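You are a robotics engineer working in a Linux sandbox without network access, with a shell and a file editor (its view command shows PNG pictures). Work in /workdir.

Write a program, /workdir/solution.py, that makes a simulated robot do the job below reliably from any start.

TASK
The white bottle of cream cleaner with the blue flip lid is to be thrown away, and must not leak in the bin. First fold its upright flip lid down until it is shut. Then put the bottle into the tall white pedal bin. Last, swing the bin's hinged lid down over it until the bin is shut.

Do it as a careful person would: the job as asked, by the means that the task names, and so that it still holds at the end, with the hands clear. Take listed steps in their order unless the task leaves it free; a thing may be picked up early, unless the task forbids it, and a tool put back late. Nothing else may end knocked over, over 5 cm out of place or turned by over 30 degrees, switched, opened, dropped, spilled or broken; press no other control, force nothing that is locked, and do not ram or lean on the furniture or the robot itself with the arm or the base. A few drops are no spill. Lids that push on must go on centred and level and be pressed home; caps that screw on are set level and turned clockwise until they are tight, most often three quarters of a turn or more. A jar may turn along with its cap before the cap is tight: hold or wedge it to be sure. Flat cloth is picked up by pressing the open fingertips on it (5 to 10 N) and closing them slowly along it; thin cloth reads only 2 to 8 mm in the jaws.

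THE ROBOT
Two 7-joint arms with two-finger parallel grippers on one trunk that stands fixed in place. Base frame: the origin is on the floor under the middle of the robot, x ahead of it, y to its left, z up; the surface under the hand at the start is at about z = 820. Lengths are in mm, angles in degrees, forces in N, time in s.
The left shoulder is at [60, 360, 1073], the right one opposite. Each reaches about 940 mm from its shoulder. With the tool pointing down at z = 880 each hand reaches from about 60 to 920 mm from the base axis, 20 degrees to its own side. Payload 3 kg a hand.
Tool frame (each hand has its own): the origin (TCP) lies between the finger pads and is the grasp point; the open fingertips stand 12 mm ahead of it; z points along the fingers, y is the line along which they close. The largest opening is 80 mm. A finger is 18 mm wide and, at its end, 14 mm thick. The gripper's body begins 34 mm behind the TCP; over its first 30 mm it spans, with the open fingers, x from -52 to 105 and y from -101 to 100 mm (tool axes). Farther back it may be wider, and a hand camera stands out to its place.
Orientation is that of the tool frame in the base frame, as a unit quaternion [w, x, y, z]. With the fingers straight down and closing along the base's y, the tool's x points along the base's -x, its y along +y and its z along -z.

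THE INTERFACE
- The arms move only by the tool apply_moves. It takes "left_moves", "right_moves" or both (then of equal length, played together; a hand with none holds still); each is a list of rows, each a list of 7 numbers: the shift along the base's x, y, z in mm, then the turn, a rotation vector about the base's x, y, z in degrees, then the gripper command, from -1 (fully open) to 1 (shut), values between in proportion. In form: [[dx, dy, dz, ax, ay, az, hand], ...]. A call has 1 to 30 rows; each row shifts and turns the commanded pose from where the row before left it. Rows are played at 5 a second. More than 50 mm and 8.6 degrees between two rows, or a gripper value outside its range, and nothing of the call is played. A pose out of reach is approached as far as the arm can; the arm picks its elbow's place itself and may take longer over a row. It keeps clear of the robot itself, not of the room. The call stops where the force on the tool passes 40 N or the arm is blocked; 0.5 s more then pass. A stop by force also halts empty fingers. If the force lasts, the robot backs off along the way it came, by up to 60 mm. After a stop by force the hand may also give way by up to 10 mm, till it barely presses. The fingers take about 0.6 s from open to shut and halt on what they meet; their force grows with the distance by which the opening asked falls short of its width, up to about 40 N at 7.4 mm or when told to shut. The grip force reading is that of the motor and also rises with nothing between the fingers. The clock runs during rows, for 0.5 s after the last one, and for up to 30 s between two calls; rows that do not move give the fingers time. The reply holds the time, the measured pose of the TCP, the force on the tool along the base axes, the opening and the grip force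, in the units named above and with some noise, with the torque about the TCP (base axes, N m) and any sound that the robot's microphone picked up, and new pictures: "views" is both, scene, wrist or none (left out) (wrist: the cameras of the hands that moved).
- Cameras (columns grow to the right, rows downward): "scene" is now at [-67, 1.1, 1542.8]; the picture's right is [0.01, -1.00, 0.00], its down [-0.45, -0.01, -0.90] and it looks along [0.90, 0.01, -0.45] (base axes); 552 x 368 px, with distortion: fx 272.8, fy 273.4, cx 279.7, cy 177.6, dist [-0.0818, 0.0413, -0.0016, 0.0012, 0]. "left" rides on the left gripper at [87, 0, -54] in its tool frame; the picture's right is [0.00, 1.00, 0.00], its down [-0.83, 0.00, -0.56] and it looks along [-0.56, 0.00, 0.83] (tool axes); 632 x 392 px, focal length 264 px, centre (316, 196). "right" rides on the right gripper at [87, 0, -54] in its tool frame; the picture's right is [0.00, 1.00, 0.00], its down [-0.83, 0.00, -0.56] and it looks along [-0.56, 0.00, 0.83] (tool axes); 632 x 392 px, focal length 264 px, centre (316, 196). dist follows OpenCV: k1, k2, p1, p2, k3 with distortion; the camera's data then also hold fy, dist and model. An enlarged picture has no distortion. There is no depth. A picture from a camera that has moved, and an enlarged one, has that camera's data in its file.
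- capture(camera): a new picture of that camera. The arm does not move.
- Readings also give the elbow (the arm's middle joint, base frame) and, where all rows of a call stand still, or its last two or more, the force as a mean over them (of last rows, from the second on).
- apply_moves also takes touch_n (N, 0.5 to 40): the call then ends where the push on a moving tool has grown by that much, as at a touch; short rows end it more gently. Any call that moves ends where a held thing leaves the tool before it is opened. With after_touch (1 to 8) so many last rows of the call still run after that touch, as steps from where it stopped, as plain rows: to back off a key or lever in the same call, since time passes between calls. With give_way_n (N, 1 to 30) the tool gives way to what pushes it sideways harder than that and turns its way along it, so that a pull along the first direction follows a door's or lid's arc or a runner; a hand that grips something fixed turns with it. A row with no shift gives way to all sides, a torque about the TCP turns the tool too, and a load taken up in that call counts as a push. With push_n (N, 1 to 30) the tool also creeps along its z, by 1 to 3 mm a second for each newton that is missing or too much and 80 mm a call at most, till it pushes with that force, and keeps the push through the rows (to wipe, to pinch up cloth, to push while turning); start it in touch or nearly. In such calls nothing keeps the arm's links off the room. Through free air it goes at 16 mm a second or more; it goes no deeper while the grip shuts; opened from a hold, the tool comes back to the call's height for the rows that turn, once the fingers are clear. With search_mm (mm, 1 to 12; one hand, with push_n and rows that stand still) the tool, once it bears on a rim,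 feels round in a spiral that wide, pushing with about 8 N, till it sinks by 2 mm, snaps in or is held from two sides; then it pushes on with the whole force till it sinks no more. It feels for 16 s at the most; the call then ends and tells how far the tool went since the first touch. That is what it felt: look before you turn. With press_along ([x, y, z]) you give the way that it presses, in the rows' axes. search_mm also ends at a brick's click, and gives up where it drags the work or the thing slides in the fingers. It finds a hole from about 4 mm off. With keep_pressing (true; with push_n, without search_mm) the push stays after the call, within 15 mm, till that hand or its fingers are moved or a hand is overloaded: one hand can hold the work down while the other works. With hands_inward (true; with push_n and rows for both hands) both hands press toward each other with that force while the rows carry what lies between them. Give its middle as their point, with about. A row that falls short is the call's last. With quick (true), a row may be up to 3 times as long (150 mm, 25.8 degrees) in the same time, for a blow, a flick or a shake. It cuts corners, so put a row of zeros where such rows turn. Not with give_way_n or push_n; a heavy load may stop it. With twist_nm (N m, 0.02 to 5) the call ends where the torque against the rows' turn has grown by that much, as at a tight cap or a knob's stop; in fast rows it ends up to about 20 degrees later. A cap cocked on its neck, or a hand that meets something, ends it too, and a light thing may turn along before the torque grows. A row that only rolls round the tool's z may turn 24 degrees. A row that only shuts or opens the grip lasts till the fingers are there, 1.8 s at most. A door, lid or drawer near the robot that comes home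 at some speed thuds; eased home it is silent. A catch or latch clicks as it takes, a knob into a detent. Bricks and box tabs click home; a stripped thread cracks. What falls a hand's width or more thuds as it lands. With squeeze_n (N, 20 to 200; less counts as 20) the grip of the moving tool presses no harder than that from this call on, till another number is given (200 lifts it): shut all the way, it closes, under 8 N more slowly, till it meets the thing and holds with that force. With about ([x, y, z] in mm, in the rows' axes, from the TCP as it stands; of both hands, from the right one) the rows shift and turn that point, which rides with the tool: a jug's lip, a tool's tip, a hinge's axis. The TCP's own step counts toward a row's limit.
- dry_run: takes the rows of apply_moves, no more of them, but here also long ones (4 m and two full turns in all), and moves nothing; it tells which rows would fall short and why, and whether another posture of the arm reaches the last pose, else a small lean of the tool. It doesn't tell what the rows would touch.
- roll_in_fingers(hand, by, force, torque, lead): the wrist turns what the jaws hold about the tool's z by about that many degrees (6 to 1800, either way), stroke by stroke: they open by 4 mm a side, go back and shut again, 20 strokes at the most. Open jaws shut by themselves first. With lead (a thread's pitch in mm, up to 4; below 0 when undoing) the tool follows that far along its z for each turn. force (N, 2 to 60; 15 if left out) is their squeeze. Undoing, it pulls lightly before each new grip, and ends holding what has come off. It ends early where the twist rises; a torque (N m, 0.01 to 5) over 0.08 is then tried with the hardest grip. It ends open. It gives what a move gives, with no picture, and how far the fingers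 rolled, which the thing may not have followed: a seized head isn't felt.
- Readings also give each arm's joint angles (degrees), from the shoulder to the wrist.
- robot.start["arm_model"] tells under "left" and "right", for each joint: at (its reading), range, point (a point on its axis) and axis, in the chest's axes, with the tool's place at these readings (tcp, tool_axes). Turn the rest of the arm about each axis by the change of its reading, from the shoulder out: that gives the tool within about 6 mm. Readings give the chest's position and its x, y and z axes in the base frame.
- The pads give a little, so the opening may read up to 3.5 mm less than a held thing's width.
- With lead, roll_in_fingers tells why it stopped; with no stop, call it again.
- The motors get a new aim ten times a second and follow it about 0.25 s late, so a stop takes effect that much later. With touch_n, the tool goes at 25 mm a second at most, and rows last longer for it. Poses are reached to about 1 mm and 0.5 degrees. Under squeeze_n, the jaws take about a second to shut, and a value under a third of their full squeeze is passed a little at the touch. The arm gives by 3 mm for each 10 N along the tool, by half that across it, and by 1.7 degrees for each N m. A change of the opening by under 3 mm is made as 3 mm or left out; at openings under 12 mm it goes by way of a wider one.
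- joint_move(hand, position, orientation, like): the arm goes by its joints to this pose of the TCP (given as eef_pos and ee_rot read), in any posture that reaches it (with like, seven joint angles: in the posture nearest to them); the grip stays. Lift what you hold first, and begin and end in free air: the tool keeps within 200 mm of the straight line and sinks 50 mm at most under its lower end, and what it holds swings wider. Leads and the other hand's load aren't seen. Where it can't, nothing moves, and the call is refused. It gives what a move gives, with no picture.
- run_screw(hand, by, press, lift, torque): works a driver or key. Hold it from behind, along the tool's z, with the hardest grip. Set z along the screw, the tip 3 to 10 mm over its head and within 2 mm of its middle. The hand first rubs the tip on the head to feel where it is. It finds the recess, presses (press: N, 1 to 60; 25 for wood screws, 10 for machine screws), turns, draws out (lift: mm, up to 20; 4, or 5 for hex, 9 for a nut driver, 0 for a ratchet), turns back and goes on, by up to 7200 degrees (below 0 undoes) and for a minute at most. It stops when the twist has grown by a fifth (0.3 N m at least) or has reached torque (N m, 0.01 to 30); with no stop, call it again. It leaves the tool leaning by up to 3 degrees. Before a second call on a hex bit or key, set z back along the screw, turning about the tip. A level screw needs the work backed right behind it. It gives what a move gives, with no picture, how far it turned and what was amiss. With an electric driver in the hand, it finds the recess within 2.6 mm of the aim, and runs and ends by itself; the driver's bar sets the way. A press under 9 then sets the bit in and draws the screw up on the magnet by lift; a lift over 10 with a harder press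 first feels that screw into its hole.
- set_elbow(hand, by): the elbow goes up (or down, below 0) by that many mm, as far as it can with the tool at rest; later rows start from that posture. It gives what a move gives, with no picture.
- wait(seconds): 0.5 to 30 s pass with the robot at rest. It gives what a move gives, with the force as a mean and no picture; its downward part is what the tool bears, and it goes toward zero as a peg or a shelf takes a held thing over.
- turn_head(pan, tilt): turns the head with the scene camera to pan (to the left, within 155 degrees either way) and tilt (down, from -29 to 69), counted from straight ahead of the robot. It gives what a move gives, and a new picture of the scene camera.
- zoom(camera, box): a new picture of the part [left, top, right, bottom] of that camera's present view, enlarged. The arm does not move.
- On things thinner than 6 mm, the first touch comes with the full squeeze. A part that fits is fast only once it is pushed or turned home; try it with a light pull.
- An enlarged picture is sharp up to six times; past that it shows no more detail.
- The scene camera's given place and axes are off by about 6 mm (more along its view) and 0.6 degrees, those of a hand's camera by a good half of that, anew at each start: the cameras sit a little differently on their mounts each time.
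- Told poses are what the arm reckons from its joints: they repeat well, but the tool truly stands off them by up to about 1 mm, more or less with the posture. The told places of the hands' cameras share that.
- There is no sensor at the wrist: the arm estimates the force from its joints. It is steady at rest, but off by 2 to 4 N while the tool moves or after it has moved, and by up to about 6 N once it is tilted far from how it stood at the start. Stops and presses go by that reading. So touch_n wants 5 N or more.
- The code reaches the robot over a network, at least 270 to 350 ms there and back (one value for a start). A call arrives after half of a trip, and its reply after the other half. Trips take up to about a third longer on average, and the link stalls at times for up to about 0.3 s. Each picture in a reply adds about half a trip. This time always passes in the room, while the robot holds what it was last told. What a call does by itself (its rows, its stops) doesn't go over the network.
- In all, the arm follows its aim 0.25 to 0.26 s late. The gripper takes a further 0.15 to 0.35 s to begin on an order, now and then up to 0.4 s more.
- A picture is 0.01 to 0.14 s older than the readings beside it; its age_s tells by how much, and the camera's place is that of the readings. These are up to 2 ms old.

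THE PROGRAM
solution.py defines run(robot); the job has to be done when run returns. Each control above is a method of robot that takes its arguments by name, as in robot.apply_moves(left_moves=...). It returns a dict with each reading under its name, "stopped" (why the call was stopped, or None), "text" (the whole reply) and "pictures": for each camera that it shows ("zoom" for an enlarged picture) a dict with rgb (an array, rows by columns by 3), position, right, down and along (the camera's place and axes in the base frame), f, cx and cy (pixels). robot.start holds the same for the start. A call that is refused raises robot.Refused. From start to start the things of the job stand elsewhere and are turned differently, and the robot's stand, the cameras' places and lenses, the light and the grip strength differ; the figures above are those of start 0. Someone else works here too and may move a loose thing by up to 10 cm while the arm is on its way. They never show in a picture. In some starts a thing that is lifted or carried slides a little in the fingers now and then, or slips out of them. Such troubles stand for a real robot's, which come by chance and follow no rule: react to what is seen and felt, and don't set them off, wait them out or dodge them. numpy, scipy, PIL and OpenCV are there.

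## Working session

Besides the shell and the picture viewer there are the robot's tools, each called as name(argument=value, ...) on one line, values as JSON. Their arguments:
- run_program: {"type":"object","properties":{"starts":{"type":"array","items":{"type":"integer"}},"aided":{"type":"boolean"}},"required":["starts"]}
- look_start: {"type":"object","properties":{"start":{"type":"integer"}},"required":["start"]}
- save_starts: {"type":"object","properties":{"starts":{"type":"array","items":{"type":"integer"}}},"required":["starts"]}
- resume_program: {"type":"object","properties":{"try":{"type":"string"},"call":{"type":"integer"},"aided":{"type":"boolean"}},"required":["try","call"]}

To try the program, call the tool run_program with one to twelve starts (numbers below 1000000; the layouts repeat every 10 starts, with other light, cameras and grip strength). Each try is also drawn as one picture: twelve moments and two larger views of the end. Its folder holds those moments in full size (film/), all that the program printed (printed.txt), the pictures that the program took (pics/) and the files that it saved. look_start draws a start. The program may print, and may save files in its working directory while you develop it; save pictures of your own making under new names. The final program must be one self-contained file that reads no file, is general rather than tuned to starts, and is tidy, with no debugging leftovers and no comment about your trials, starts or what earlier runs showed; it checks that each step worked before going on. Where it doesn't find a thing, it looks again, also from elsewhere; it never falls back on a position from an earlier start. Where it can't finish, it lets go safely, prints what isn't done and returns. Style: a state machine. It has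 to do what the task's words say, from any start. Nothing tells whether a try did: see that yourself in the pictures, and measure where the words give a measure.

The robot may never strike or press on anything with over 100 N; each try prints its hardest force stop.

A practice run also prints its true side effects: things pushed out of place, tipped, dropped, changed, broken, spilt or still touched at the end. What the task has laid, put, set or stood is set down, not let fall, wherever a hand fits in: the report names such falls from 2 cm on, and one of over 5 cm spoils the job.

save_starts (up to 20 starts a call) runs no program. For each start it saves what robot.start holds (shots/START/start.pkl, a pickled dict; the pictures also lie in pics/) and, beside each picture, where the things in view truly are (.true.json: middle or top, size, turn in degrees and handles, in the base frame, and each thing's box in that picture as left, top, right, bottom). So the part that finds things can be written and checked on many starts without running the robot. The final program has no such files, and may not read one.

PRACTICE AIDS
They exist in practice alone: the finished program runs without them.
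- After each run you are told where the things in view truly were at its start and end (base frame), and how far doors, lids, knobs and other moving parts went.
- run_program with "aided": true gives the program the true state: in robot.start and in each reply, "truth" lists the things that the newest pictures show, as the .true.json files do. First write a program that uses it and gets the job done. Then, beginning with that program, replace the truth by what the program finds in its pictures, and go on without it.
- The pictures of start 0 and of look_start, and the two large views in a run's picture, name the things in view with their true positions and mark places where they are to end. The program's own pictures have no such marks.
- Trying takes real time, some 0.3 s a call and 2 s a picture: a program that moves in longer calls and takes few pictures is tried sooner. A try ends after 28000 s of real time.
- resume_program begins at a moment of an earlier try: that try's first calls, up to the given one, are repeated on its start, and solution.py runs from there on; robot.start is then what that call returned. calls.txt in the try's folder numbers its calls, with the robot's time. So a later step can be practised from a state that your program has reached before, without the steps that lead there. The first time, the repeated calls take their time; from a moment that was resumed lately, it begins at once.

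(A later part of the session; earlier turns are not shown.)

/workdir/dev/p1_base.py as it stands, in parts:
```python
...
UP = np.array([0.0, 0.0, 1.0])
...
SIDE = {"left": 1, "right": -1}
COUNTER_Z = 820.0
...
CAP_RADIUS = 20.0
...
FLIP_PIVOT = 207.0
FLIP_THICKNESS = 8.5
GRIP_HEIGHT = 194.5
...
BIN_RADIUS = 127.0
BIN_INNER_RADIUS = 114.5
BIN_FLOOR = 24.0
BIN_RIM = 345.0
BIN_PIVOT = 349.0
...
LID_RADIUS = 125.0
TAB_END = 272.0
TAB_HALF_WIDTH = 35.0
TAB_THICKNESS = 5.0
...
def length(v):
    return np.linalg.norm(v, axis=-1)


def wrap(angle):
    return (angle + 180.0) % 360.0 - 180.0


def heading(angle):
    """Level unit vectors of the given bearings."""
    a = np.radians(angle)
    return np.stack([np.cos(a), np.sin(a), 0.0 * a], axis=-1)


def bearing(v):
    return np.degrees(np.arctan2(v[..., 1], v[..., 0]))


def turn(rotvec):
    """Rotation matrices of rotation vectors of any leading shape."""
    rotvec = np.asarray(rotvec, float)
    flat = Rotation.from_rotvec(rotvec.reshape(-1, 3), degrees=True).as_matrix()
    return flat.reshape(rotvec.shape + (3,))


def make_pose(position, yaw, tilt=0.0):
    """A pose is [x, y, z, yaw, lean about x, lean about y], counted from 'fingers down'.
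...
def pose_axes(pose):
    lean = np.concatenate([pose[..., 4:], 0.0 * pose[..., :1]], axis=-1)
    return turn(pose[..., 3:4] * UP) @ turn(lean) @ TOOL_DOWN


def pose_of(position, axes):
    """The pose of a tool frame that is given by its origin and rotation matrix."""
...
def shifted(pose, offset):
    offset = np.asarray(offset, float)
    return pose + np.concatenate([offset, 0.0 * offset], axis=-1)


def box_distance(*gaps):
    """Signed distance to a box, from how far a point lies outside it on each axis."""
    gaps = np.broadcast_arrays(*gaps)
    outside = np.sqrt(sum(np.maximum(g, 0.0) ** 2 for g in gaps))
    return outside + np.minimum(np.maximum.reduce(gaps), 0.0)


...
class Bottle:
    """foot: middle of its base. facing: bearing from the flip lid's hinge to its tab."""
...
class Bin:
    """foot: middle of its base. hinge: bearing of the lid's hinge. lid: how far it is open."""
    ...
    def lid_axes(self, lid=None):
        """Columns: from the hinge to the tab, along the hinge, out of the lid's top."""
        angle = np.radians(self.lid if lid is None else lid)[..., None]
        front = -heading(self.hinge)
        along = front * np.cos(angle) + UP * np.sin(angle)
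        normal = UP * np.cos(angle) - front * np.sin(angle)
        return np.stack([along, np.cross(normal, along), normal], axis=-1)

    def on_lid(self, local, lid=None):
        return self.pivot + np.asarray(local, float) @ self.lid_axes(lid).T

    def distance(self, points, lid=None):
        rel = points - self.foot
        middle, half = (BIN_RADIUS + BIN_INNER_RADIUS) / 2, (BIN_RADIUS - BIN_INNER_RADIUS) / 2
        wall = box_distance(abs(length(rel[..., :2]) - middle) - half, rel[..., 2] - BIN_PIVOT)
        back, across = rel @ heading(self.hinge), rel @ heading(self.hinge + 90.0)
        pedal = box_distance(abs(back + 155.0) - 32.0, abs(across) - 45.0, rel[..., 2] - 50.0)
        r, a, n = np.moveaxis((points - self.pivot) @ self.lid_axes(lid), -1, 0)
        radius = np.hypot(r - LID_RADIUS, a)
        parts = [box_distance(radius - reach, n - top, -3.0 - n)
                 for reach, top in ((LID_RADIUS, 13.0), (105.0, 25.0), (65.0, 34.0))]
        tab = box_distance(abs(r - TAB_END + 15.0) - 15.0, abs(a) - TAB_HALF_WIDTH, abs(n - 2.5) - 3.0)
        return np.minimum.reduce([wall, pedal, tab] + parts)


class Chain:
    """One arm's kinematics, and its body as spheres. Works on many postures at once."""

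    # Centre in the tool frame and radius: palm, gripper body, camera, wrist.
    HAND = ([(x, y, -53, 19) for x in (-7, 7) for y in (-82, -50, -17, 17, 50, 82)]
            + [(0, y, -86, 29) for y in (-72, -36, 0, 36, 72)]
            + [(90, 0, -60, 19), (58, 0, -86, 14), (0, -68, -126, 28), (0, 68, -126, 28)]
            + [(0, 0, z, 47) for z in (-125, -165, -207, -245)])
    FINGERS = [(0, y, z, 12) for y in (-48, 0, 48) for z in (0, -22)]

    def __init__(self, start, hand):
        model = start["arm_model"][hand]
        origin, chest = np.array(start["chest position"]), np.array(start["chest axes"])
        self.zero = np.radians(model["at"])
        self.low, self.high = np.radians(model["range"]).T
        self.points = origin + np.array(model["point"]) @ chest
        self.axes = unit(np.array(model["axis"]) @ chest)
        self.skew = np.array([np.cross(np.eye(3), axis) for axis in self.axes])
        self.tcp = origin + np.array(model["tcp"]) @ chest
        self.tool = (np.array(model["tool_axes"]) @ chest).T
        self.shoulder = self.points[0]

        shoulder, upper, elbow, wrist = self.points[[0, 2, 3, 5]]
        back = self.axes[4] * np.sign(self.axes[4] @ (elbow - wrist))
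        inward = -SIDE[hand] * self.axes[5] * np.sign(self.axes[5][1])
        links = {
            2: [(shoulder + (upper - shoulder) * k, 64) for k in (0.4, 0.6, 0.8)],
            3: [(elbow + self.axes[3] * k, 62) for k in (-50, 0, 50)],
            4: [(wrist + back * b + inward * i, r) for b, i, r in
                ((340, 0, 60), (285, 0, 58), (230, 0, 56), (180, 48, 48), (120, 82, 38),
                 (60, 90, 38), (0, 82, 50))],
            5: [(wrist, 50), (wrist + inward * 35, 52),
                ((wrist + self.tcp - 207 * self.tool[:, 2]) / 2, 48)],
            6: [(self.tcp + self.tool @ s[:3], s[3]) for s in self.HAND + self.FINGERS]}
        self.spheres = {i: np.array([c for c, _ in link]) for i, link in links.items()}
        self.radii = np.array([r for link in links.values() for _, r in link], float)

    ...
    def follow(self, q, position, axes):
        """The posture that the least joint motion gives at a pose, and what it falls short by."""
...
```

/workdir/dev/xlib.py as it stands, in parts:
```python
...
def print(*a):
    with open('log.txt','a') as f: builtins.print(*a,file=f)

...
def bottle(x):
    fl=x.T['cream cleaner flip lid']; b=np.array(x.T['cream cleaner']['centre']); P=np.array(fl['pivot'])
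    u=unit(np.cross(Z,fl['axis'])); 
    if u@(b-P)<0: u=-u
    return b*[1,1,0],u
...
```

```bash
cd /workdir; cat dev/xlib.py; cat dev/e8.py; cat mont.py; cat dev/chk1.py
```

```text
import numpy as np
from scipy.spatial.transform import Rotation as Rot
np.set_printoptions(precision=1,suppress=True,linewidth=160)
Z=np.array([0,0,1.])
import builtins
def print(*a):
    with open('log.txt','a') as f: builtins.print(*a,file=f)

def unit(v):
    v=np.asarray(v,float); return v/np.linalg.norm(v)
def q2R(q): return Rot.from_quat([q[1],q[2],q[3],q[0]]).as_matrix()
def R2q(R):
    q=Rot.from_matrix(R).as_quat(); return [float(q[3]),float(q[0]),float(q[1]),float(q[2])]
def rot(axis,deg): return Rot.from_rotvec(unit(axis)*np.radians(deg)).as_matrix()
def frame(z,x):
    z=unit(z); x=unit(np.asarray(x,float)-z*(z@x)); return np.c_[x,np.cross(z,x),z]
def proj(c,p):
    d=np.array(p)-c['position']; z=d@c['along']
    return c['cx']+c['f']*(d@c['right'])/z, c['cy']+c['f']*(d@c['down'])/z
class X:
    def __init__(s,robot):
        s.r=robot; s.last=robot.start; s.g={h:1-robot.start[h+'_grip_width']/40 for h in('left','right')}
        s.g={h:float(np.clip(v,-1,1)) for h,v in s.g.items()}
        s.T={}; s.pics={}; s.note(robot.start)
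    def note(s,o):
        if 'left_eef_pos' in o: s.last=o
        for t in o.get('truth',[]) or []: s.T[t['name']]=t
        s.pics.update(o.get('pictures') or {})
        return o
    def pose(s,h): return np.array(s.last[h+'_eef_pos'],float),q2R(s.last[h+'_ee_rot'])
    def rows(s,h,way,g,step=45,turn=8):
        p,R=s.pose(h); rows=[]
        for w in way:
            p1=np.array(w[0],float); R1=w[1] if w[1] is not None else R
            rv=Rot.from_matrix(R1@R.T).as_rotvec(degrees=True)
            n=max(1,int(np.ceil(max(np.linalg.norm(p1-p)/step,np.linalg.norm(rv)/turn))))
            rows+=[[float(v) for v in list((p1-p)/n)+list(rv/n)]+[g]]*n
            p,R=p1,R1
        return rows
    def go(s,h,way,g=None,step=45,turn=8,views='none',tag='',**kw):
        if g is not None: s.g[h]=g
        rows=s.rows(h,way,s.g[h],step,turn)
        for i in range(0,len(rows),30):
            k=dict(kw)
            if views!='none' and i+30>=len(rows): k['views']=views
            o=s.note(s.r.apply_moves(**{h+'_moves':rows[i:i+30]},**k))
            if o['stopped']: break
        s.show(h,o,tag,way[-1][0]); return o
    def show(s,h,o,tag='',aim=None):
        extra=[l for l in o['text'].split('\n') if not l.startswith(("right joints","left joints",'left_','right_','chest','head','t:','stopped in'))]
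        print(f"[{o['t']:.1f}] {tag} {h} p",np.array(o[h+'_eef_pos']),'err',None if aim is None else np.array(o[h+'_eef_pos'])-aim,'F',o[h+'_wrist_force'],'w',o[h+'_grip_width'],o[h+'_grasp_force'],'q',np.round(o[h+'_joint angles']).astype(int).tolist(),'|',(o['stopped'] or '')[:70],extra)
    def grip(s,h,g,n=1,**kw):
        s.g[h]=g; o=s.note(s.r.apply_moves(**{h+'_moves':[[0,0,0,0,0,0,g]]*n},**kw)); s.show(h,o,'grip'); return o
    def zoom(s,cam,p,r):
        c=s.pics[cam]; u,v=proj(c,p); H,W=c['rgb'].shape[:2]
        u=np.clip(u,1.5*r,W-1.5*r); v=np.clip(v,r,H-r)
        return s.note(s.r.zoom(camera=cam,box=[int(u-r*1.5),int(v-r),int(u+r*1.5),int(v+r)]))
    def cap(s,cam): return s.note(s.r.capture(camera=cam))
    def truth(s,*names):
        for n in names:
            t=s.T.get(n,{}); print('    truth',n,{k:t[k] for k in('centre','now','yaw','tilt','foot_top_z') if k in t})
def bottle(x):
    fl=x.T['cream cleaner flip lid']; b=np.array(x.T['cream cleaner']['centre']); P=np.array(fl['pivot'])
    u=unit(np.cross(Z,fl['axis'])); 
    if u@(b-P)<0: u=-u
    return b*[1,1,0],u
def closelid(x,h):
    b,u=bottle(x); R=frame(-Z,[-1,0,0])
    x.go(h,[(b+[-20,0,1140],R)],views='wrist',g=1)
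    b,u=bottle(x); a=np.cross(u,Z)
    if a[0]>0:a=-a
    R=frame(-Z,a); P=b-20*u+Z*1027
    def tcp(uu,zz): return P+u*(uu-14)+Z*(zz+12)
    x.go(h,[(tcp(-30,70),R),(tcp(-30,28),R)])
    x.go(h,[(tcp(*k),R) for k in [(10,28),(20,26),(30,20),(36,15),(38,6)]],step=6)
    x.go(h,[(tcp(38,50),R)])
    return b,u,R
import pickle
def run(robot):
    x=X(robot); rng=np.random.default_rng(int(robot.start['pictures']['scene']['f']*10)); D=[]
    for h,sg in (('right',-1),('left',1)):
        sh=np.array([60,360*sg,1073.])
        for k in range(22):
            while True:
                az=np.radians(rng.uniform(-8,50))*-sg; r=rng.uniform(330,800); z=rng.uniform(1010,1380)
                p=np.array([60+r*np.cos(az),sh[1]+r*np.sin(az),z]); al=rng.uniform(0,45)*(rng.random()<.6)
                dz=z+207*np.cos(np.radians(al))-88*np.sin(np.radians(al))-1073
                if np.hypot(dz,r-88*np.cos(np.radians(al))-207*np.sin(np.radians(al)))>700: continue
                if p[0]>(800 if h=='right' else 520) or p[1]>(0 if h=='right' else 500) or p[1]<(-500 if h=='right' else -50) or (h=='left' and z<1200): continue
                if h=='right' and z<1120: continue
                break
            az2=az+np.radians(rng.uniform(-50,50)); d=np.array([np.cos(az2),np.sin(az2),0])
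            R=frame(-Z*np.cos(np.radians(al))+d*np.sin(np.radians(al)),-d)@rot(Z,rng.uniform(-70,70))
            rows=x.rows(h,[(p,R)],-1,step=rng.choice([20,48]))[:30]
            q0=x.last[h+'_joint angles']; p0=x.pose(h)
            o=x.note(robot.apply_moves(**{h+'_moves':rows}))
            D.append((h,q0,p0,rows,o[h+'_joint angles'],x.pose(h),o['stopped'],o['t']))
            if k%7==3:
                q0=x.last[h+'_joint angles']; p0=x.pose(h); rows=[[0,0,0,0,0,0,-1]]*15
                o=x.note(robot.apply_moves(**{h+'_moves':rows}))
                D.append((h,q0,p0,rows,o[h+'_joint angles'],x.pose(h),o['stopped'],o['t']))
        x.go(h,[(np.array([450,360*sg,1300]),frame(-Z,[-1,0,0]))])
    pickle.dump((robot.start['arm_model'],D),open('ik.pkl','wb'))
import sys
from PIL import Image, ImageDraw
def mont(files,out,cols=3,w=None):
    ims=[Image.open(f).convert('RGB') for f in files]
    if w: ims=[i.resize((w,int(i.height*w/i.width)),Image.LANCZOS) for i in ims]
    W=max(i.width for i in ims);H=max(i.height for i in ims)
    rows=(len(ims)+cols-1)//cols
    M=Image.new('RGB',(W*cols,H*rows))
    for k,i in enumerate(ims):
        ImageDraw.Draw(i).text((3,3),files[k][-32:],fill=(255,255,0))
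        M.paste(i,((k%cols)*W,(k//cols)*H))
    M.save(out)
if __name__=='__main__':
    cols=int(sys.argv[1]); w=int(sys.argv[2]) or None
    mont(sys.argv[3:],'/workdir/m.png',cols,w)
exec(open('p1_base.py').read())
import pickle
d=pickle.load(open('../shots/2/start.pkl','rb')); c=d['pictures']['scene']
im=cv2.resize(c['rgb'][...,::-1],None,fx=2,fy=2,interpolation=cv2.INTER_CUBIC)
def pj(p):
    r=p-c['position']; z=r@c['along']; x=r@c['right']/z;y=r@c['down']/z; k=c['dist']; r2=x*x+y*y; s=1+k[0]*r2+k[1]*r2*r2
    return c['cx']+c['f']*x*s,c['cy']+c['fy']*y*s,z
for h in SIDE:
    ch=Chain(d,h); B=ch.body(np.radians([d[h+'_joint angles']]))[0]
    for p,r in zip(B,ch.radii):
        u,v,z=pj(p)
        if z>150: cv2.circle(im,(int(2*u),int(2*v)),int(2*c['f']*r/z),(0,0,255),1)
cv2.imwrite('../m.png',im[:420])
P=make_pose(np.random.randn(5,3),np.array([10,50,-120,170,0]),np.array([5,20,-30,60,89])); P[:,4]=[3,10,-20,0,0]
print(np.abs(pose_of(P[:,:3],pose_axes(P))-P).max(), pose_axes(make_pose([0,0,0],0,30)).round(2))
```

```bash
cd /workdir; python3 mont.py 3 0 shots/{0,1,2,3,4,5,6,7,8}/pics/000_scene.png; python3 - <<'E'
import json,pickle
d=pickle.load(open('shots/2/start.pkl','rb'))
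print(d.keys())
t=json.load(open('shots/2/pics/000_scene.true.json'))
print(type(t))
for k in (t if isinstance(t,list) else t['things'] if 'things' in t else t.items()): print(k)
E
```

```text
dict_keys(['stopped', 'text', 't', 'left_eef_pos', 'left_ee_rot', 'left_wrist_force', 'left_wrist_torque', 'left_grip_width', 'left_grasp_force', 'left_joint angles', 'left_elbow', 'right_eef_pos', 'right_ee_rot', 'right_wrist_force', 'right_wrist_torque', 'right_grip_width', 'right_grasp_force', 'right_joint angles', 'right_elbow', 'chest position', 'chest axes', 'head pan, tilt', 'pictures', 'arm_model'])
<class 'dict'>
{'name': 'cream cleaner flip lid', 'centre': [420.0, -313.0, 1046.0], 'handles': [[420.0, -313.0, 1068.0]], 'moves': 'turns', 'axis': [0.94, -0.33, 0.0], 'pivot': [422.0, -306.0, 1027.0], 'now': 100.0, 'shut_open': [0.0, 150.0], 'box': [415, 247, 426, 264]}
{'name': 'cream cleaner', 'centre': [429.0, -287.0, 923.0], 'size': [80.0, 46.0, 205.0], 'yaw': 161.0, 'tilt': 0, 'foot_top_z': [820.0, 1025.0], 'box': [382, 253, 415, 319]}
{'name': 'pedal bin', 'centre': [500.0, 140.0, 992.0], 'size': [250.0, 250.0, 345.0], 'yaw': -90.0, 'tilt': 0, 'foot_top_z': [820.0, 1165.0], 'box': [194, 164, 291, 314]}
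{'name': 'pedal bin lid', 'centre': [648.0, 140.0, 1294.0], 'handles': [[645.0, 140.0, 1430.0]], 'moves': 'turns', 'axis': [0.0, 1.0, 0.0], 'pivot': [625.0, 140.0, 1169.0], 'now': 94.0, 'shut_open': [0.0, 94.0], 'box': [205, 70, 294, 166]}
{'name': 'spice jar', 'centre': [875.0, 253.0, 1620.0], 'size': [43.0, 43.0, 100.0], 'yaw': -82.0, 'tilt': 0, 'foot_top_z': [1570.0, 1670.0], 'box': [214, -17, 230, 15]}
{'name': 'kettle lid', 'centre': [881.0, 545.0, 1035.0], 'handles': [[880.0, 561.0, 1058.0]], 'moves': 'turns', 'axis': [1.0, 0.0, 0.0], 'pivot': [880.0, 486.0, 1035.0], 'now': -0.0, 'shut_open': [0.0, 82.0], 'box': [153, 157, 183, 171]}
```

View /workdir/m.png

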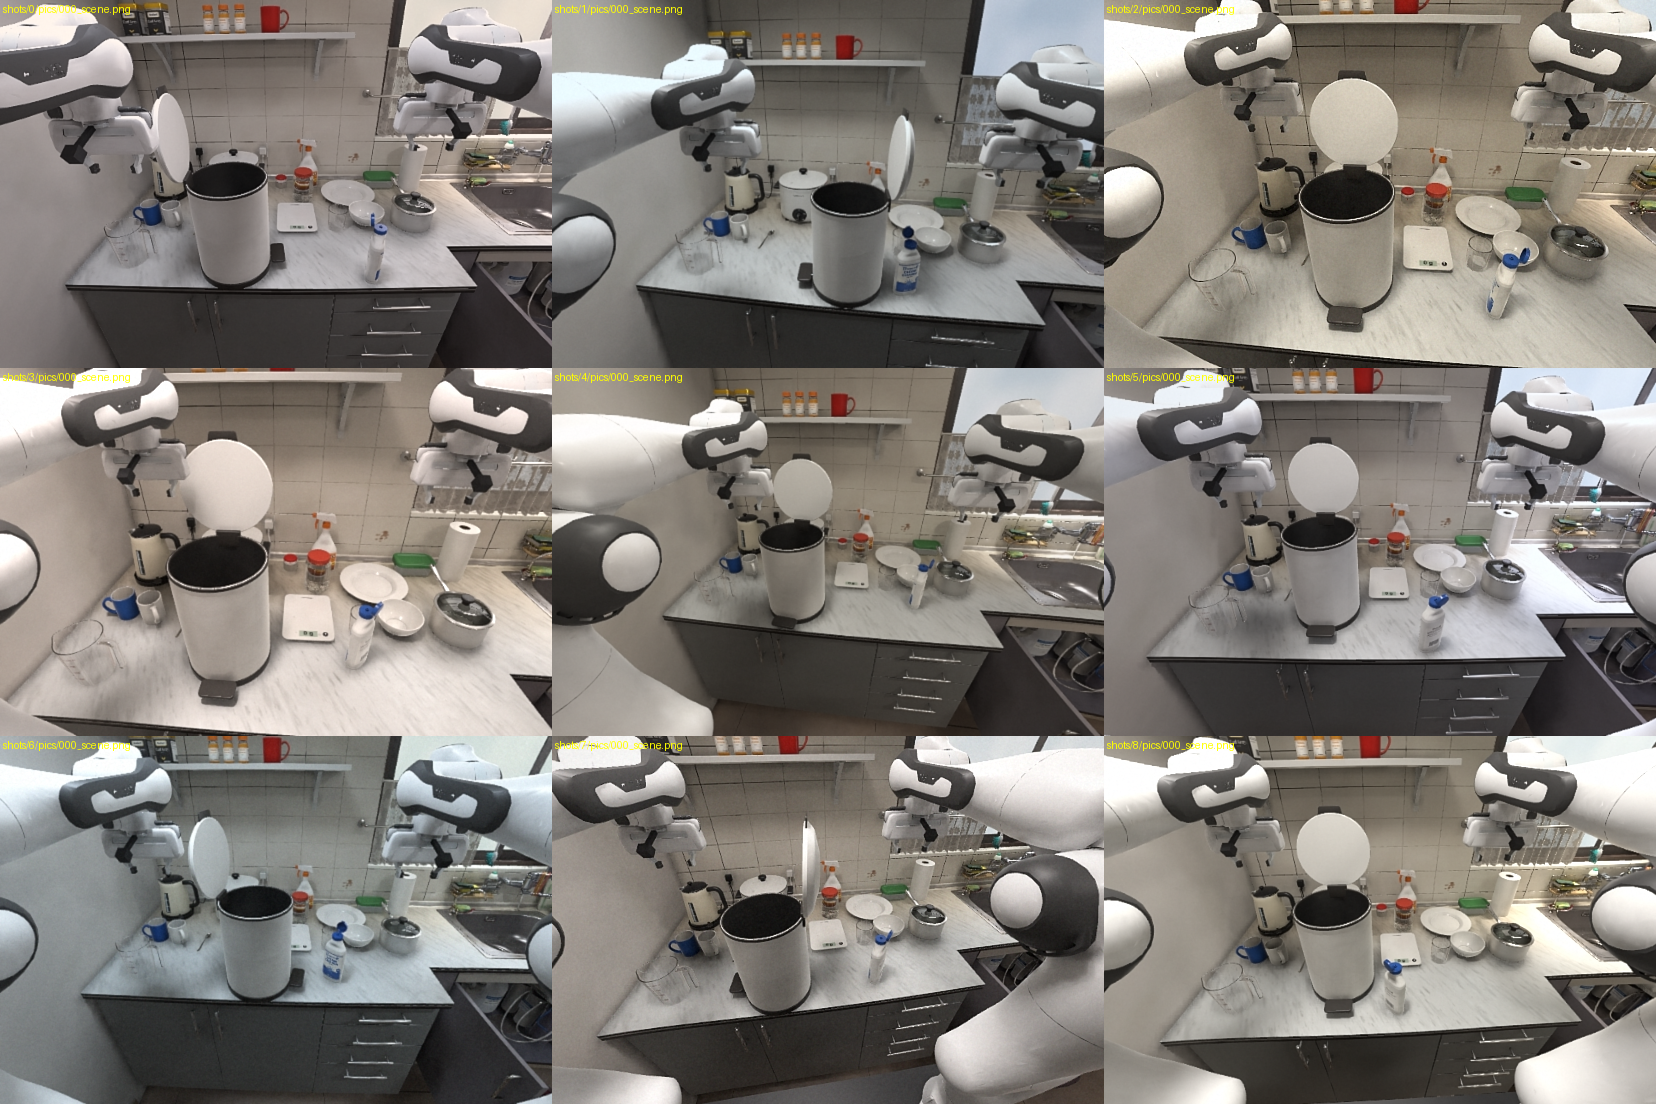

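```bash
cd /workdir/dev; python3 - <<'E'
s=open('p1_base.py').read()
s=s.replace('''    FINGERS = [(0, y, z, 12) for y in (-48, 0, 48) for z in (0, -22)]
''','')
s=s.replace("for s in self.HAND + self.FINGERS]}","for s in self.HAND]}")
old=s[s.index("    def distance(self, points, lid=None):"):s.index("class Chain:")]
new='''    def distance(self, points, lid=None, with_tab=True):
        rel = points - self.foot
        middle, half = (BIN_RADIUS + BIN_INNER_RADIUS) / 2, (BIN_RADIUS - BIN_INNER_RADIUS) / 2
        back, across = rel @ heading(self.hinge), rel @ heading(self.hinge + 90.0)
        parts = [box_distance(abs(np.hypot(back, across) - middle) - half, rel[..., 2] - BIN_PIVOT),
                 box_distance(abs(back + 155.0) - 32.0, abs(across) - 45.0, rel[..., 2] - 50.0)]
        r, a, n = np.moveaxis((points - self.pivot) @ self.lid_axes(lid), -1, 0)
        radius = np.hypot(r - LID_RADIUS, a)
        parts += [box_distance(radius - reach, n - top, -3.0 - n)
                  for reach, top in ((LID_RADIUS, 13.0), (105.0, 25.0), (65.0, 34.0))]
        if with_tab:
            parts.append(box_distance(abs(r - TAB_END + 15.0) - 15.0, abs(a) - TAB_HALF_WIDTH,
                                      abs(n - TAB_THICKNESS / 2) - TAB_THICKNESS / 2))
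        return np.minimum.reduce(parts)


'''
s=s.replace(old,new)
open('p1_base.py','w').write(s)
E
cat > p3_plan.py <<'E'

# ======================================================================================
# Path planning
# ======================================================================================

OPEN, SHUT, TAB_GAP = 80.0, 0.0, 38.0
TIP_CORNERS = np.array([(x, y, 12.0) for x in (-9.0, 9.0) for y in (-14.0, 14.0)])
CAMERA_PLACE = np.array([87.0, 0.0, -54.0])
CAMERA_VIEW = np.array([-0.56, 0.0, 0.83])


def rest_pose(hand):
    return make_pose([300.0, 430.0 * SIDE[hand], 1300.0], 0.0)


def leaning(position, yaw, lean_x, lean_y):
    return make_pose(position, yaw) + np.stack([0.0 * yaw] * 4 + [lean_x, lean_y], axis=-1)


def backed(pose, distance):
    """The pose drawn back along the fingers."""
    return shifted(pose, -np.asarray(distance)[..., None] * pose_axes(pose)[..., 2])


def swing(poses):
    """The angle between each pose of a path and the next, near enough."""
    return length(np.diff(poses[..., 3:], axis=-2))


@dataclass
class Room:
    """What an arm has to keep clear of. other: spheres [x, y, z, r] round the other arm."""
    bin: Bin
    bottle: Bottle
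    other: np.ndarray

    def distance(self, points, floor):
        """To the robot itself, and to the walls, shelves and clutter that a counter has."""
        x, y, z = np.moveaxis(points, -1, 0)
        behind = x - self.bin.foot[0]
        other = length(points[..., None, :] - self.other[:, :3]) - self.other[:, 3]
        return np.minimum.reduce([
            z - floor, 345.0 - behind, 650.0 - abs(y), other.min(axis=-1),
            box_distance(260.0 - behind, 1500.0 - z), box_distance(x - 110.0, abs(y) - 170.0)])


@dataclass
class Leg:
    """A stretch of a plan: close-set poses, the room that is left at each, the last posture."""
    poses: np.ndarray
    room: np.ndarray
    q: np.ndarray


@dataclass
class Plan:
    hand: str
    legs: dict
    cost: float
    fault: float

    @property
    def feasible(self):
        return self.fault < 0.5

    @property
    def rank(self):
        return self.cost + 30.0 * self.fault


class Trial:
    """Many candidate moves of one arm, played through in thought.

    fault adds up what makes a move impossible, cost what makes it less good.
    """

    def __init__(self, planner, count):
        self.chain, self.room, self.hand = planner.chain, planner.room, planner.hand
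        self.q, self.pose = np.tile(planner.q, (count, 1)), np.tile(planner.pose, (count, 1))
        self.cost, self.fault, self.legs = np.zeros(count), np.zeros(count), {}
        self.load = None

    def plan(self, i):
        legs = {name: Leg(leg.poses[i], leg.room[i], leg.q[i]) for name, leg in self.legs.items()}
        return Plan(self.hand, legs, self.cost[i], self.fault[i])

    def pick_up(self, bottle):
        """From here on the bottle rides with the tool, as spheres."""
        wide = heading(bottle.facing + 90.0)
        centres = np.array([bottle.foot + wide * w + UP * z for z, ws in
                            ((18, (-19, 0, 19)), (65, (-19, 19)), (120, (-19, 19))) for w in ws])
        self.load = (centres - self.pose[:, None, :3]) @ pose_axes(self.pose)

    def clearance(self, axes, jaws, near, lid):
        """How far the arm, the fingers and the load are from everything but what is near."""
        def placed(local):
            return self.pose[:, None, :3] + local @ axes.swapaxes(1, 2)

        fingers = [(x, side * (jaws / 2 + 7.0), z)
                   for x in (-3.0, 3.0) for side in (-1, 1) for z in (5.0, -10.0, -25.0)]
        points = np.concatenate([self.chain.body(self.q), placed(np.array(fingers))], axis=1)
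        radii = np.concatenate([self.chain.radii, np.full(len(fingers), 7.0)])
        floor = COUNTER_Z + (-20.0 if near == "counter" else 135.0)
        gaps = np.minimum(self.room.distance(points, floor),
                          self.room.bin.distance(points, lid, with_tab=near != "tab"))
        if self.room.bottle and self.load is None and near not in ("bottle", "counter"):
            gaps = np.minimum(gaps, self.room.bottle.distance(points))
        gap = (gaps - radii).min(axis=1)
        if self.load is not None:
            gap = np.minimum(gap, self.room.bin.distance(placed(self.load)).min(axis=1) - 24.0)
        return gap

    def judge_posture(self, short):
        """How many degrees are left to the joints' stops and to the stretched elbow."""
        spare = np.degrees(np.minimum(self.q - self.chain.low, self.chain.high - self.q))
        stretch = 2.0 * (np.degrees(abs(self.q[:, 3])) - 34.0)
        return np.minimum(spare.min(axis=1), stretch) - np.maximum(short - 3.0, 0.0)

    def jump(self, goal, jaws=OPEN):
        """Get to a pose without asking what is in the way: a route is found afterwards."""
        start = self.pose
        for k in np.linspace(0.0, 1.0, 9)[1:]:
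            self.pose = start + k * (goal - start)
            self.q, _ = self.chain.follow(self.q, self.pose[:, :3], pose_axes(self.pose))
        self.cost += 0.004 * length((goal - start)[:, :3]) + 0.02 * length((goal - start)[:, 3:])
        self.go("start", [goal], need=10.0, want=25.0, jaws=jaws, near="bottle")

    def go(self, name, goals, need, want, jaws=OPEN, near=None, lids=None, step=30.0):
        """Follow straight lines through the goals. need and want are clearances."""
        poses, rooms, spare = [self.pose], [], []
        for i, goal in enumerate(goals):
            start = self.pose
            size = np.maximum(length((goal - start)[:, :3]) / step, length((goal - start)[:, 3:]) / 12.0)
            count = max(1, int(np.ceil(np.percentile(size, 85))))
            self.cost += 0.004 * step * size
            for k in np.arange(1, count + 1) / count:
                self.pose = start + k * (goal - start)
                axes = pose_axes(self.pose)
                self.q, short = self.chain.follow(self.q, self.pose[:, :3], axes)
                lid = None if lids is None else lids[i] + k * (lids[i + 1] - lids[i])
                poses.append(self.pose)
                rooms.append(self.clearance(axes, jaws, near, lid))
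                spare.append(self.judge_posture(short))
        room, spare = np.min(rooms, axis=0), np.min(spare, axis=0)
        self.fault += np.maximum(need - room, 0.0) + np.maximum(5.0 - spare, 0.0)
        self.cost += 20.0 * np.clip((want - room) / (want - need), 0.0, 1.0) ** 2
        self.cost += 10.0 * np.clip((25.0 - spare) / 20.0, 0.0, 1.0) ** 2
        self.legs[name] = Leg(np.stack(poses, axis=1), np.stack(rooms, axis=1), self.q)


class Planner:
    """Finds the moves of one arm by trying many and varying the best."""

    def __init__(self, hand, chain, q, pose, room, rng):
        self.hand, self.chain, self.q, self.pose, self.room, self.rng = hand, chain, q, pose, room, rng

    def search(self, build, ranges, rounds=5, size=160, guess=None):
        low, high = np.array(ranges, float).T
        samples = self.rng.uniform(low, high, (2 * size, len(low)))
        if guess is not None:
            samples[:size] = guess + (samples[:size] - guess) * self.rng.random((size, 1)) ** 2
            samples[0] = guess
        for k in range(rounds):
            trial = Trial(self, len(samples))
            build(trial, *samples.T)
            order = np.argsort(trial.cost + 30.0 * trial.fault)
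            elite = samples[order[:size // 10]]
            a, b, c = elite[(self.rng.random((3, size)) ** 2 * len(elite)).astype(int)]
            noise = self.rng.normal(size=a.shape) * (high - low) * 0.12 * 0.2 ** (k / rounds)
            noise *= self.rng.random(a.shape) < 0.6
            samples = np.vstack([elite, np.clip(a + 0.4 * (b - c) + noise, low, high)])
        return trial.plan(order[0])

    def outward(self, point):
        return bearing(point - self.chain.shoulder)

    def route(self, goal, jaws=OPEN, posture=None):
        """Through free air to a pose, by way of two points beside the straight line."""
        ends = Trial(self, 2)
        ends.pose = np.array([self.pose, goal])
        ends.q = np.array([self.q, self.q if posture is None else posture])
        tightest = ends.clearance(pose_axes(ends.pose), jaws, None, None).min()
        need, want = min(12.0, tightest - 3.0), min(45.0, tightest + 5.0)

        def build(trial, *offsets):
            vias = [self.pose + k * (goal - self.pose) + np.stack(offset, axis=-1)
                    for k, offset in ((0.25, offsets[:6]), (0.75, offsets[6:]))]
            trial.go("route", vias + [np.broadcast_to(goal, trial.pose.shape)], need, want, jaws, step=45.0)
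            if posture is not None:
                trial.cost += 0.3 * np.degrees(abs(trial.q - posture)).max(axis=1)

        direct = Trial(self, 1)
        build(direct, *np.zeros((12, 1)))
        if direct.fault[0] == 0.0 and direct.legs["route"].room.min() > want - 10.0:
            return direct.plan(0)
        ranges = [(-280, 120), (-250, 250), (-100, 250), (-50, 50), (-20, 20), (-30, 20)] * 2
        return self.search(build, ranges, guess=np.zeros(12))

    def view_of_bin(self):
        """A pose from which the hand's camera looks steeply down on the bin's rim."""
        target = self.room.bin.foot + BIN_RIM * UP
        back = heading(self.room.bin.hinge)

        def build(trial, yaw, lean_x, lean_y, distance):
            pose = leaning(target, yaw, lean_x, lean_y)
            axes = pose_axes(pose)
            view = axes @ CAMERA_VIEW
            trial.jump(shifted(pose, -axes @ CAMERA_PLACE - view * distance[:, None]))
            trial.cost += 30.0 * (1.0 + view[:, 2]) + 0.03 * distance
            trial.cost += 0.5 * np.maximum(45.0 - trial.legs["start"].room[:, 0], 0.0)
            trial.fault += np.maximum(-distance * (view @ back) - 40.0, 0.0)

        out = self.outward(target)
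        return self.search(build, [(out - 90, out + 90), (-25, 25), (-30, 15), (235, 340)], rounds=4)

    def fold(self, bottle):
        """Sweep the shut fingertips over the flip lid's hinge and bring them down on the lid."""
        facing = heading(bottle.facing)
        pivot = bottle.foot - CAP_RADIUS * facing + FLIP_PIVOT * UP
        wide_open = np.radians(np.arange(max(bottle.flip, 100.0), 99.0, -16.0))
        sweep = [(42.0 * np.cos(a) - 9.0 * np.sin(a), 30.0 * np.sin(a) + 9.0 * np.cos(a)) for a in wide_open]
        behind = (sweep[0][0] - 14.0, sweep[0][1])
        sweep += [(10.0, 28.0), (20.0, 26.0), (30.0, 20.0), (36.0, 15.0)]

        def build(trial, yaw, lean_x, lean_y):
            pose = leaning(pivot, yaw, lean_x, lean_y)
            corners = TIP_CORNERS @ pose_axes(pose).swapaxes(1, 2)
            lead, drop = (corners @ facing).max(axis=1), -(corners @ UP).min(axis=1)

            def tip_at(ahead, height):
                return shifted(pose, np.outer(ahead - lead, facing) + np.outer(height + drop, UP))

            hover = backed(tip_at(32.0, 9.0), 85.0)
            trial.jump(hover)
            for name, goals in (("reach", [tip_at(behind[0], 62.0), tip_at(*behind)]),
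                                ("sweep", [tip_at(*point) for point in sweep]),
                                ("press", [tip_at(38.0, FLIP_THICKNESS)]), ("leave", [hover])):
                trial.go(name, goals, need=4.0, want=18.0, jaws=SHUT, near="bottle")
            trial.cost += 0.02 * (lean_x ** 2 + lean_y ** 2)
            trial.cost += 2.0 * np.sin(np.radians(2.0 * (yaw - bottle.facing))) ** 2

        out = self.outward(pivot)
        return self.search(build, [(out - 140, out + 140), (-20, 20), (-22, 20)])

    @staticmethod
    def take(trial, bottle, yaw, tilt):
        """Come down on the cap and hold it, if possible with the jaws beside the flip lid's tab."""
        grip = make_pose(bottle.foot + np.outer(GRIP_HEIGHT + 0.12 * abs(tilt), UP), yaw, tilt)
        trial.jump(backed(grip, 105.0))
        trial.go("reach", [grip], need=4.0, want=18.0, near="bottle")
        trial.cost += 8.0 * np.sin(np.radians(yaw - bottle.facing)) ** 8 + 0.01 * tilt ** 2
        trial.pick_up(bottle)
        return grip

    def carry(self, bottle, rounds=12):
        """Lift the bottle by its cap over the rim and lower it to the bin's floor."""
        bin_ = self.room.bin
        out, towards = self.outward(bin_.foot), bearing(bottle.foot - bin_.foot)
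        over_rim = BIN_RIM + GRIP_HEIGHT

        def build(trial, yaw, tilt, lift, side, wide, rise, top_yaw, top_tilt, inward, top,
                  end_yaw, entry_tilt, entry_x, entry_y, end_x, end_y):
            def at(offset, height, yaw, extra_tilt):
                return make_pose(bin_.foot + offset + np.outer(height, UP), yaw, tilt + extra_tilt)

            def near_middle(x, y):
                return x[:, None] * heading(end_yaw) + y[:, None] * heading(end_yaw + 90.0)

            grip = self.take(trial, bottle, yaw, tilt)
            outside = at(wide[:, None] * heading(side), over_rim + rise, top_yaw, top_tilt)
            inside = at(inward[:, None] * heading(side), over_rim + top, top_yaw, top_tilt)
            entry = at(near_middle(entry_x + 1.2 * tilt, entry_y), BIN_RIM - 5.0 + 0.0 * top, end_yaw, entry_tilt)
            end = at(near_middle(end_x + 1.2 * tilt, end_y), grip[:, 2] - bottle.foot[2] + BIN_FLOOR, end_yaw, 0.0)
            held = 2.0 * CAP_RADIUS
            trial.go("lift", [shifted(grip, np.outer(lift, UP))], need=4.0, want=18.0, jaws=held)
            trial.go("over", [outside, inside, entry], need=8.0, want=24.0, jaws=held)
            trial.go("lower", [end], need=4.0, want=13.0, jaws=held, step=18.0)
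            trial.cost += 0.4 * np.maximum((bin_.foot - end[:, :3]) @ heading(bin_.hinge) - 15.0, 0.0)
            trial.cost += 0.02 * top_tilt ** 2
            trial.load = None
            trial.go("leave", [entry, backed(entry, 75.0)], need=2.0, want=6.0, near="bottle", step=40.0)

        reach = self.outward(bottle.foot)
        return self.search(build, [
            (reach - 110, reach + 110), (-4, 14), (100, 360), (towards - 100, towards + 100),
            (150, 230), (0, 50), (out - 80, out + 80), (-3, 13), (20, 110), (15, 50),
            (out - 70, out + 70), (-6, 8), (-5, 25), (-5, 5), (-5, 25), (-5, 5)], rounds)

    def shut_bin(self):
        """Take the lid's tab between the parted jaws, from one side, and ease the lid down."""
        bin_ = self.room.bin
        lids = np.linspace(bin_.lid, 0.0, 9)

        def build(trial, side, along, *angles):
            side = np.where(side < 0, -1.0, 1.0)
            poses = []
            for lid in lids:
                k = lid / bin_.lid
                entry, pitch, roll = (k * a + (1 - k) * b for a, b in zip(angles[:3], angles[3:]))
                z = -heading(side * entry)
                y = np.outer(-side, UP)
                axes = np.stack([np.cross(y, z), y, z], axis=-1)
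                axes = axes @ turn(np.outer(side * pitch, [1, 0, 0])) @ turn(np.outer(side * roll, UP))
                lower_pad = np.stack([0.0 * side, side * TAB_GAP / 2, 0.0 * side + 3.0], axis=-1)
                place = np.stack([0.0 * side + TAB_END - 4.5, side * along, 0.0 * side - 12.0], axis=-1)
                place -= (axes @ lower_pad[..., None])[..., 0]
                pose = pose_of(bin_.on_lid(place, lid), bin_.lid_axes(lid) @ axes)
                previous = poses[-1][:, 3] if poses else self.outward(bin_.pivot)
                pose[:, 3] = previous + wrap(pose[:, 3] - previous)
                poses.append(pose)
                if len(poses) == 1:
                    away = bin_.lid_axes() @ -z.T
            trial.jump(shifted(poses[0], 55.0 * away.T), jaws=TAB_GAP)
            trial.go("reach", poses[:1], need=2.0, want=7.0, jaws=TAB_GAP, near="tab", step=15.0)
            trial.go("swing", poses[1:], need=2.0, want=7.0, jaws=TAB_GAP, near="tab", lids=lids, step=50.0)
            out = (bin_.lid_axes(0.0) @ -z.T).T - heading(bin_.hinge)
            trial.go("leave", [shifted(poses[-1], 45.0 * out)], need=2.0, want=7.0, jaws=TAB_GAP,
                     near="tab", lids=[0.0, 0.0])
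            trial.cost += 0.006 * sum(a ** 2 for a in angles[1:3] + angles[4:])

        return self.search(build, [(-1, 1), (10, 26)] + [(0, 95), (-32, 32), (-25, 25)] * 2, rounds=8)

E
cat > tplan.py <<'E'
import sys,time,pickle,json
exec(open('p1_base.py').read()); exec(open('p3_plan.py').read())
np.set_printoptions(precision=0,suppress=True,linewidth=170)
def load(s):
    d=pickle.load(open(f'../shots/{s}/start.pkl','rb'))
    t=json.load(open(f'../shots/{s}/pics/000_scene.true.json')); t=t['things'] if 'things' in t else t
    T={k['name']:k for k in t}
    b=T['cream cleaner']; B=T['pedal bin']
    return d,Bottle(np.array(b['centre'][:2]+[820.]),b['yaw']-90,100.),Bin(np.array(B['centre'][:2]+[820.]),B['yaw']+90,94.)
def planners(d,bot,bn):
    ch={h:Chain(d,h) for h in SIDE}; Q={}
    for h in SIDE:
        q=np.radians([d[h+'_joint angles']]); p0=make_pose(d[h+'_eef_pos'],0.)
        for k in np.linspace(0,1,12):
            p=(p0+k*(rest_pose(h)-p0))[None]; q,_=ch[h].follow(q,p[:,:3],pose_axes(p))
        Q[h]=q
    out={}
    for h in SIDE:
        o='left' if h=='right' else 'right'
        body=ch[o].body(Q[o])[0]; idx=[1,4,7,10,13,28,30,32,33,39]
        other=np.c_[body[idx],ch[o].radii[idx]+25]
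        out[h]=Planner(h,ch[h],Q[h][0],rest_pose(h),Room(bn,bot,other),np.random.default_rng(0))
    return out
def show(tag,p,t0,full=False):
    print(f'  {tag:6s}{p.hand:6s} cost {p.cost:5.1f} fault {p.fault:6.1f} t {time.time()-t0:.1f}',' '.join(f'{n}:{l.room.min():.0f}' for n,l in p.legs.items()),p.legs['start'].poses[-1] if 'start' in p.legs else '')
    if full:
        for n,l in p.legs.items(): print('       ',n,l.poses[-1],np.degrees(l.q))
if __name__=='__main__':
  for s in map(int,sys.argv[2:]):
    d,bot,bn=load(s); P=planners(d,bot,bn); print('layout',s)
    for h,p in P.items():
        for k,f in dict(f=lambda:p.fold(bot),v=p.view_of_bin,c=lambda:p.carry(bot),s=p.shut_bin).items():
            if k not in sys.argv[1]: continue
            p.room.bottle=None if k=='s' else bot
            t0=time.time(); pl=f(); show(k,pl,t0,'F' in sys.argv[1] and pl.feasible)
            if pl.feasible and 'r' in sys.argv[1]:
                t0=time.time(); l=pl.legs['start']; show(' route',p.route(l.poses[-1],posture=l.q),t0)
E
python3 -c "
exec(open('tplan.py').read().split('if __name')[0])
d,bot,bn=load(2); c=Chain(d,'right'); print(len(c.radii)); print(np.c_[np.arange(len(c.radii)),c.body(np.radians([d['right_joint angles']]))[0],c.radii]); print(np.degrees(c.low),np.degrees(c.high))"
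export OMP_NUM_THREADS=1; python3 tplan.py fvcs 2
```

```text
41
[[   0.   47. -360. 1199.   64.]
 [   1.   41. -360. 1262.   64.]
 [   2.   35. -361. 1325.   64.]
 [   3.  110. -410. 1396.   62.]
 [   4.  110. -360. 1396.   62.]
 [   5.  110. -310. 1396.   62.]
 [   6.  146. -360. 1482.   60.]
 [   7.  201. -360. 1487.   58.]
 [   8.  256. -360. 1493.   56.]
 [   9.  305. -312. 1497.   48.]
 [  10.  365. -278. 1503.   38.]
 [  11.  425. -270. 1509.   38.]
 [  12.  484. -277. 1514.   50.]
 [  13.  485. -359. 1514.   50.]
 [  14.  485. -324. 1514.   52.]
 [  15.  529. -359. 1514.   48.]
 [  16.  580. -441. 1360.   19.]
 [  17.  580. -409. 1360.   19.]
 [  18.  580. -376. 1360.   19.]
 [  19.  580. -342. 1360.   19.]
 [  20.  580. -309. 1360.   19.]
 [  21.  580. -277. 1360.   19.]
 [  22.  566. -441. 1360.   19.]
 [  23.  566. -409. 1360.   19.]
 [  24.  566. -376. 1360.   19.]
 [  25.  566. -342. 1360.   19.]
 [  26.  566. -309. 1360.   19.]
 [  27.  566. -277. 1360.   19.]
 [  28.  573. -431. 1393.   29.]
 [  29.  573. -395. 1393.   29.]
 [  30.  573. -359. 1393.   29.]
 [  31.  573. -323. 1393.   29.]
 [  32.  573. -287. 1393.   29.]
 [  33.  483. -359. 1367.   19.]
 [  34.  515. -359. 1393.   14.]
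 [  35.  573. -427. 1433.   28.]
 [  36.  573. -291. 1433.   28.]
 [  37.  573. -359. 1432.   47.]
 [  38.  573. -359. 1472.   47.]
 [  39.  573. -359. 1514.   47.]
 [  40.  573. -359. 1552.   47.]]
[-164.  -99. -164.    6. -164.  -33. -209.] [164.  99. 164. 174. 164. 179. 119.]
layout 2
  f     left   cost   5.9 fault    0.0 t 0.7 start:33 reach:18 sweep:35 press:51 leave:34 [ 427. -275. 1134.  -16.   -8.   -4.]
  v     left   cost  10.3 fault    0.0 t 0.1 start:50 [ 494.  143. 1313.   -2.   -1.   15.]
  c     left   cost  10.3 fault    0.0 t 4.9 start:31 reach:17 lift:22 over:25 lower:12 leave:12 [ 425. -288. 1120.   18.    0.   -2.]
  s     left   cost  75.2 fault    3.5 t 2.0 start:22 reach:15 swing:-0 leave:2 [ 651.  214. 1474.  -61.  -12.  -43.]
  f     right  cost   2.8 fault    0.0 t 0.8 start:59 reach:60 sweep:60 press:60 leave:60 [ 433. -289. 1134.  -15.   -1.    3.]
  v     right  cost  13.4 fault    0.0 t 0.1 start:50 [ 505.   85. 1314.   17.   20.   15.]
  c     right  cost  15.0 fault    0.0 t 5.3 start:74 reach:48 lift:73 over:18 lower:12 leave:12 [ 419. -291. 1120.   20.    0.   -6.]
  s     right  cost  68.6 fault    8.4 t 1.6 start:15 reach:13 swing:-6 leave:2 [ 651.   64. 1469.  109.  -25.  -58.]
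```

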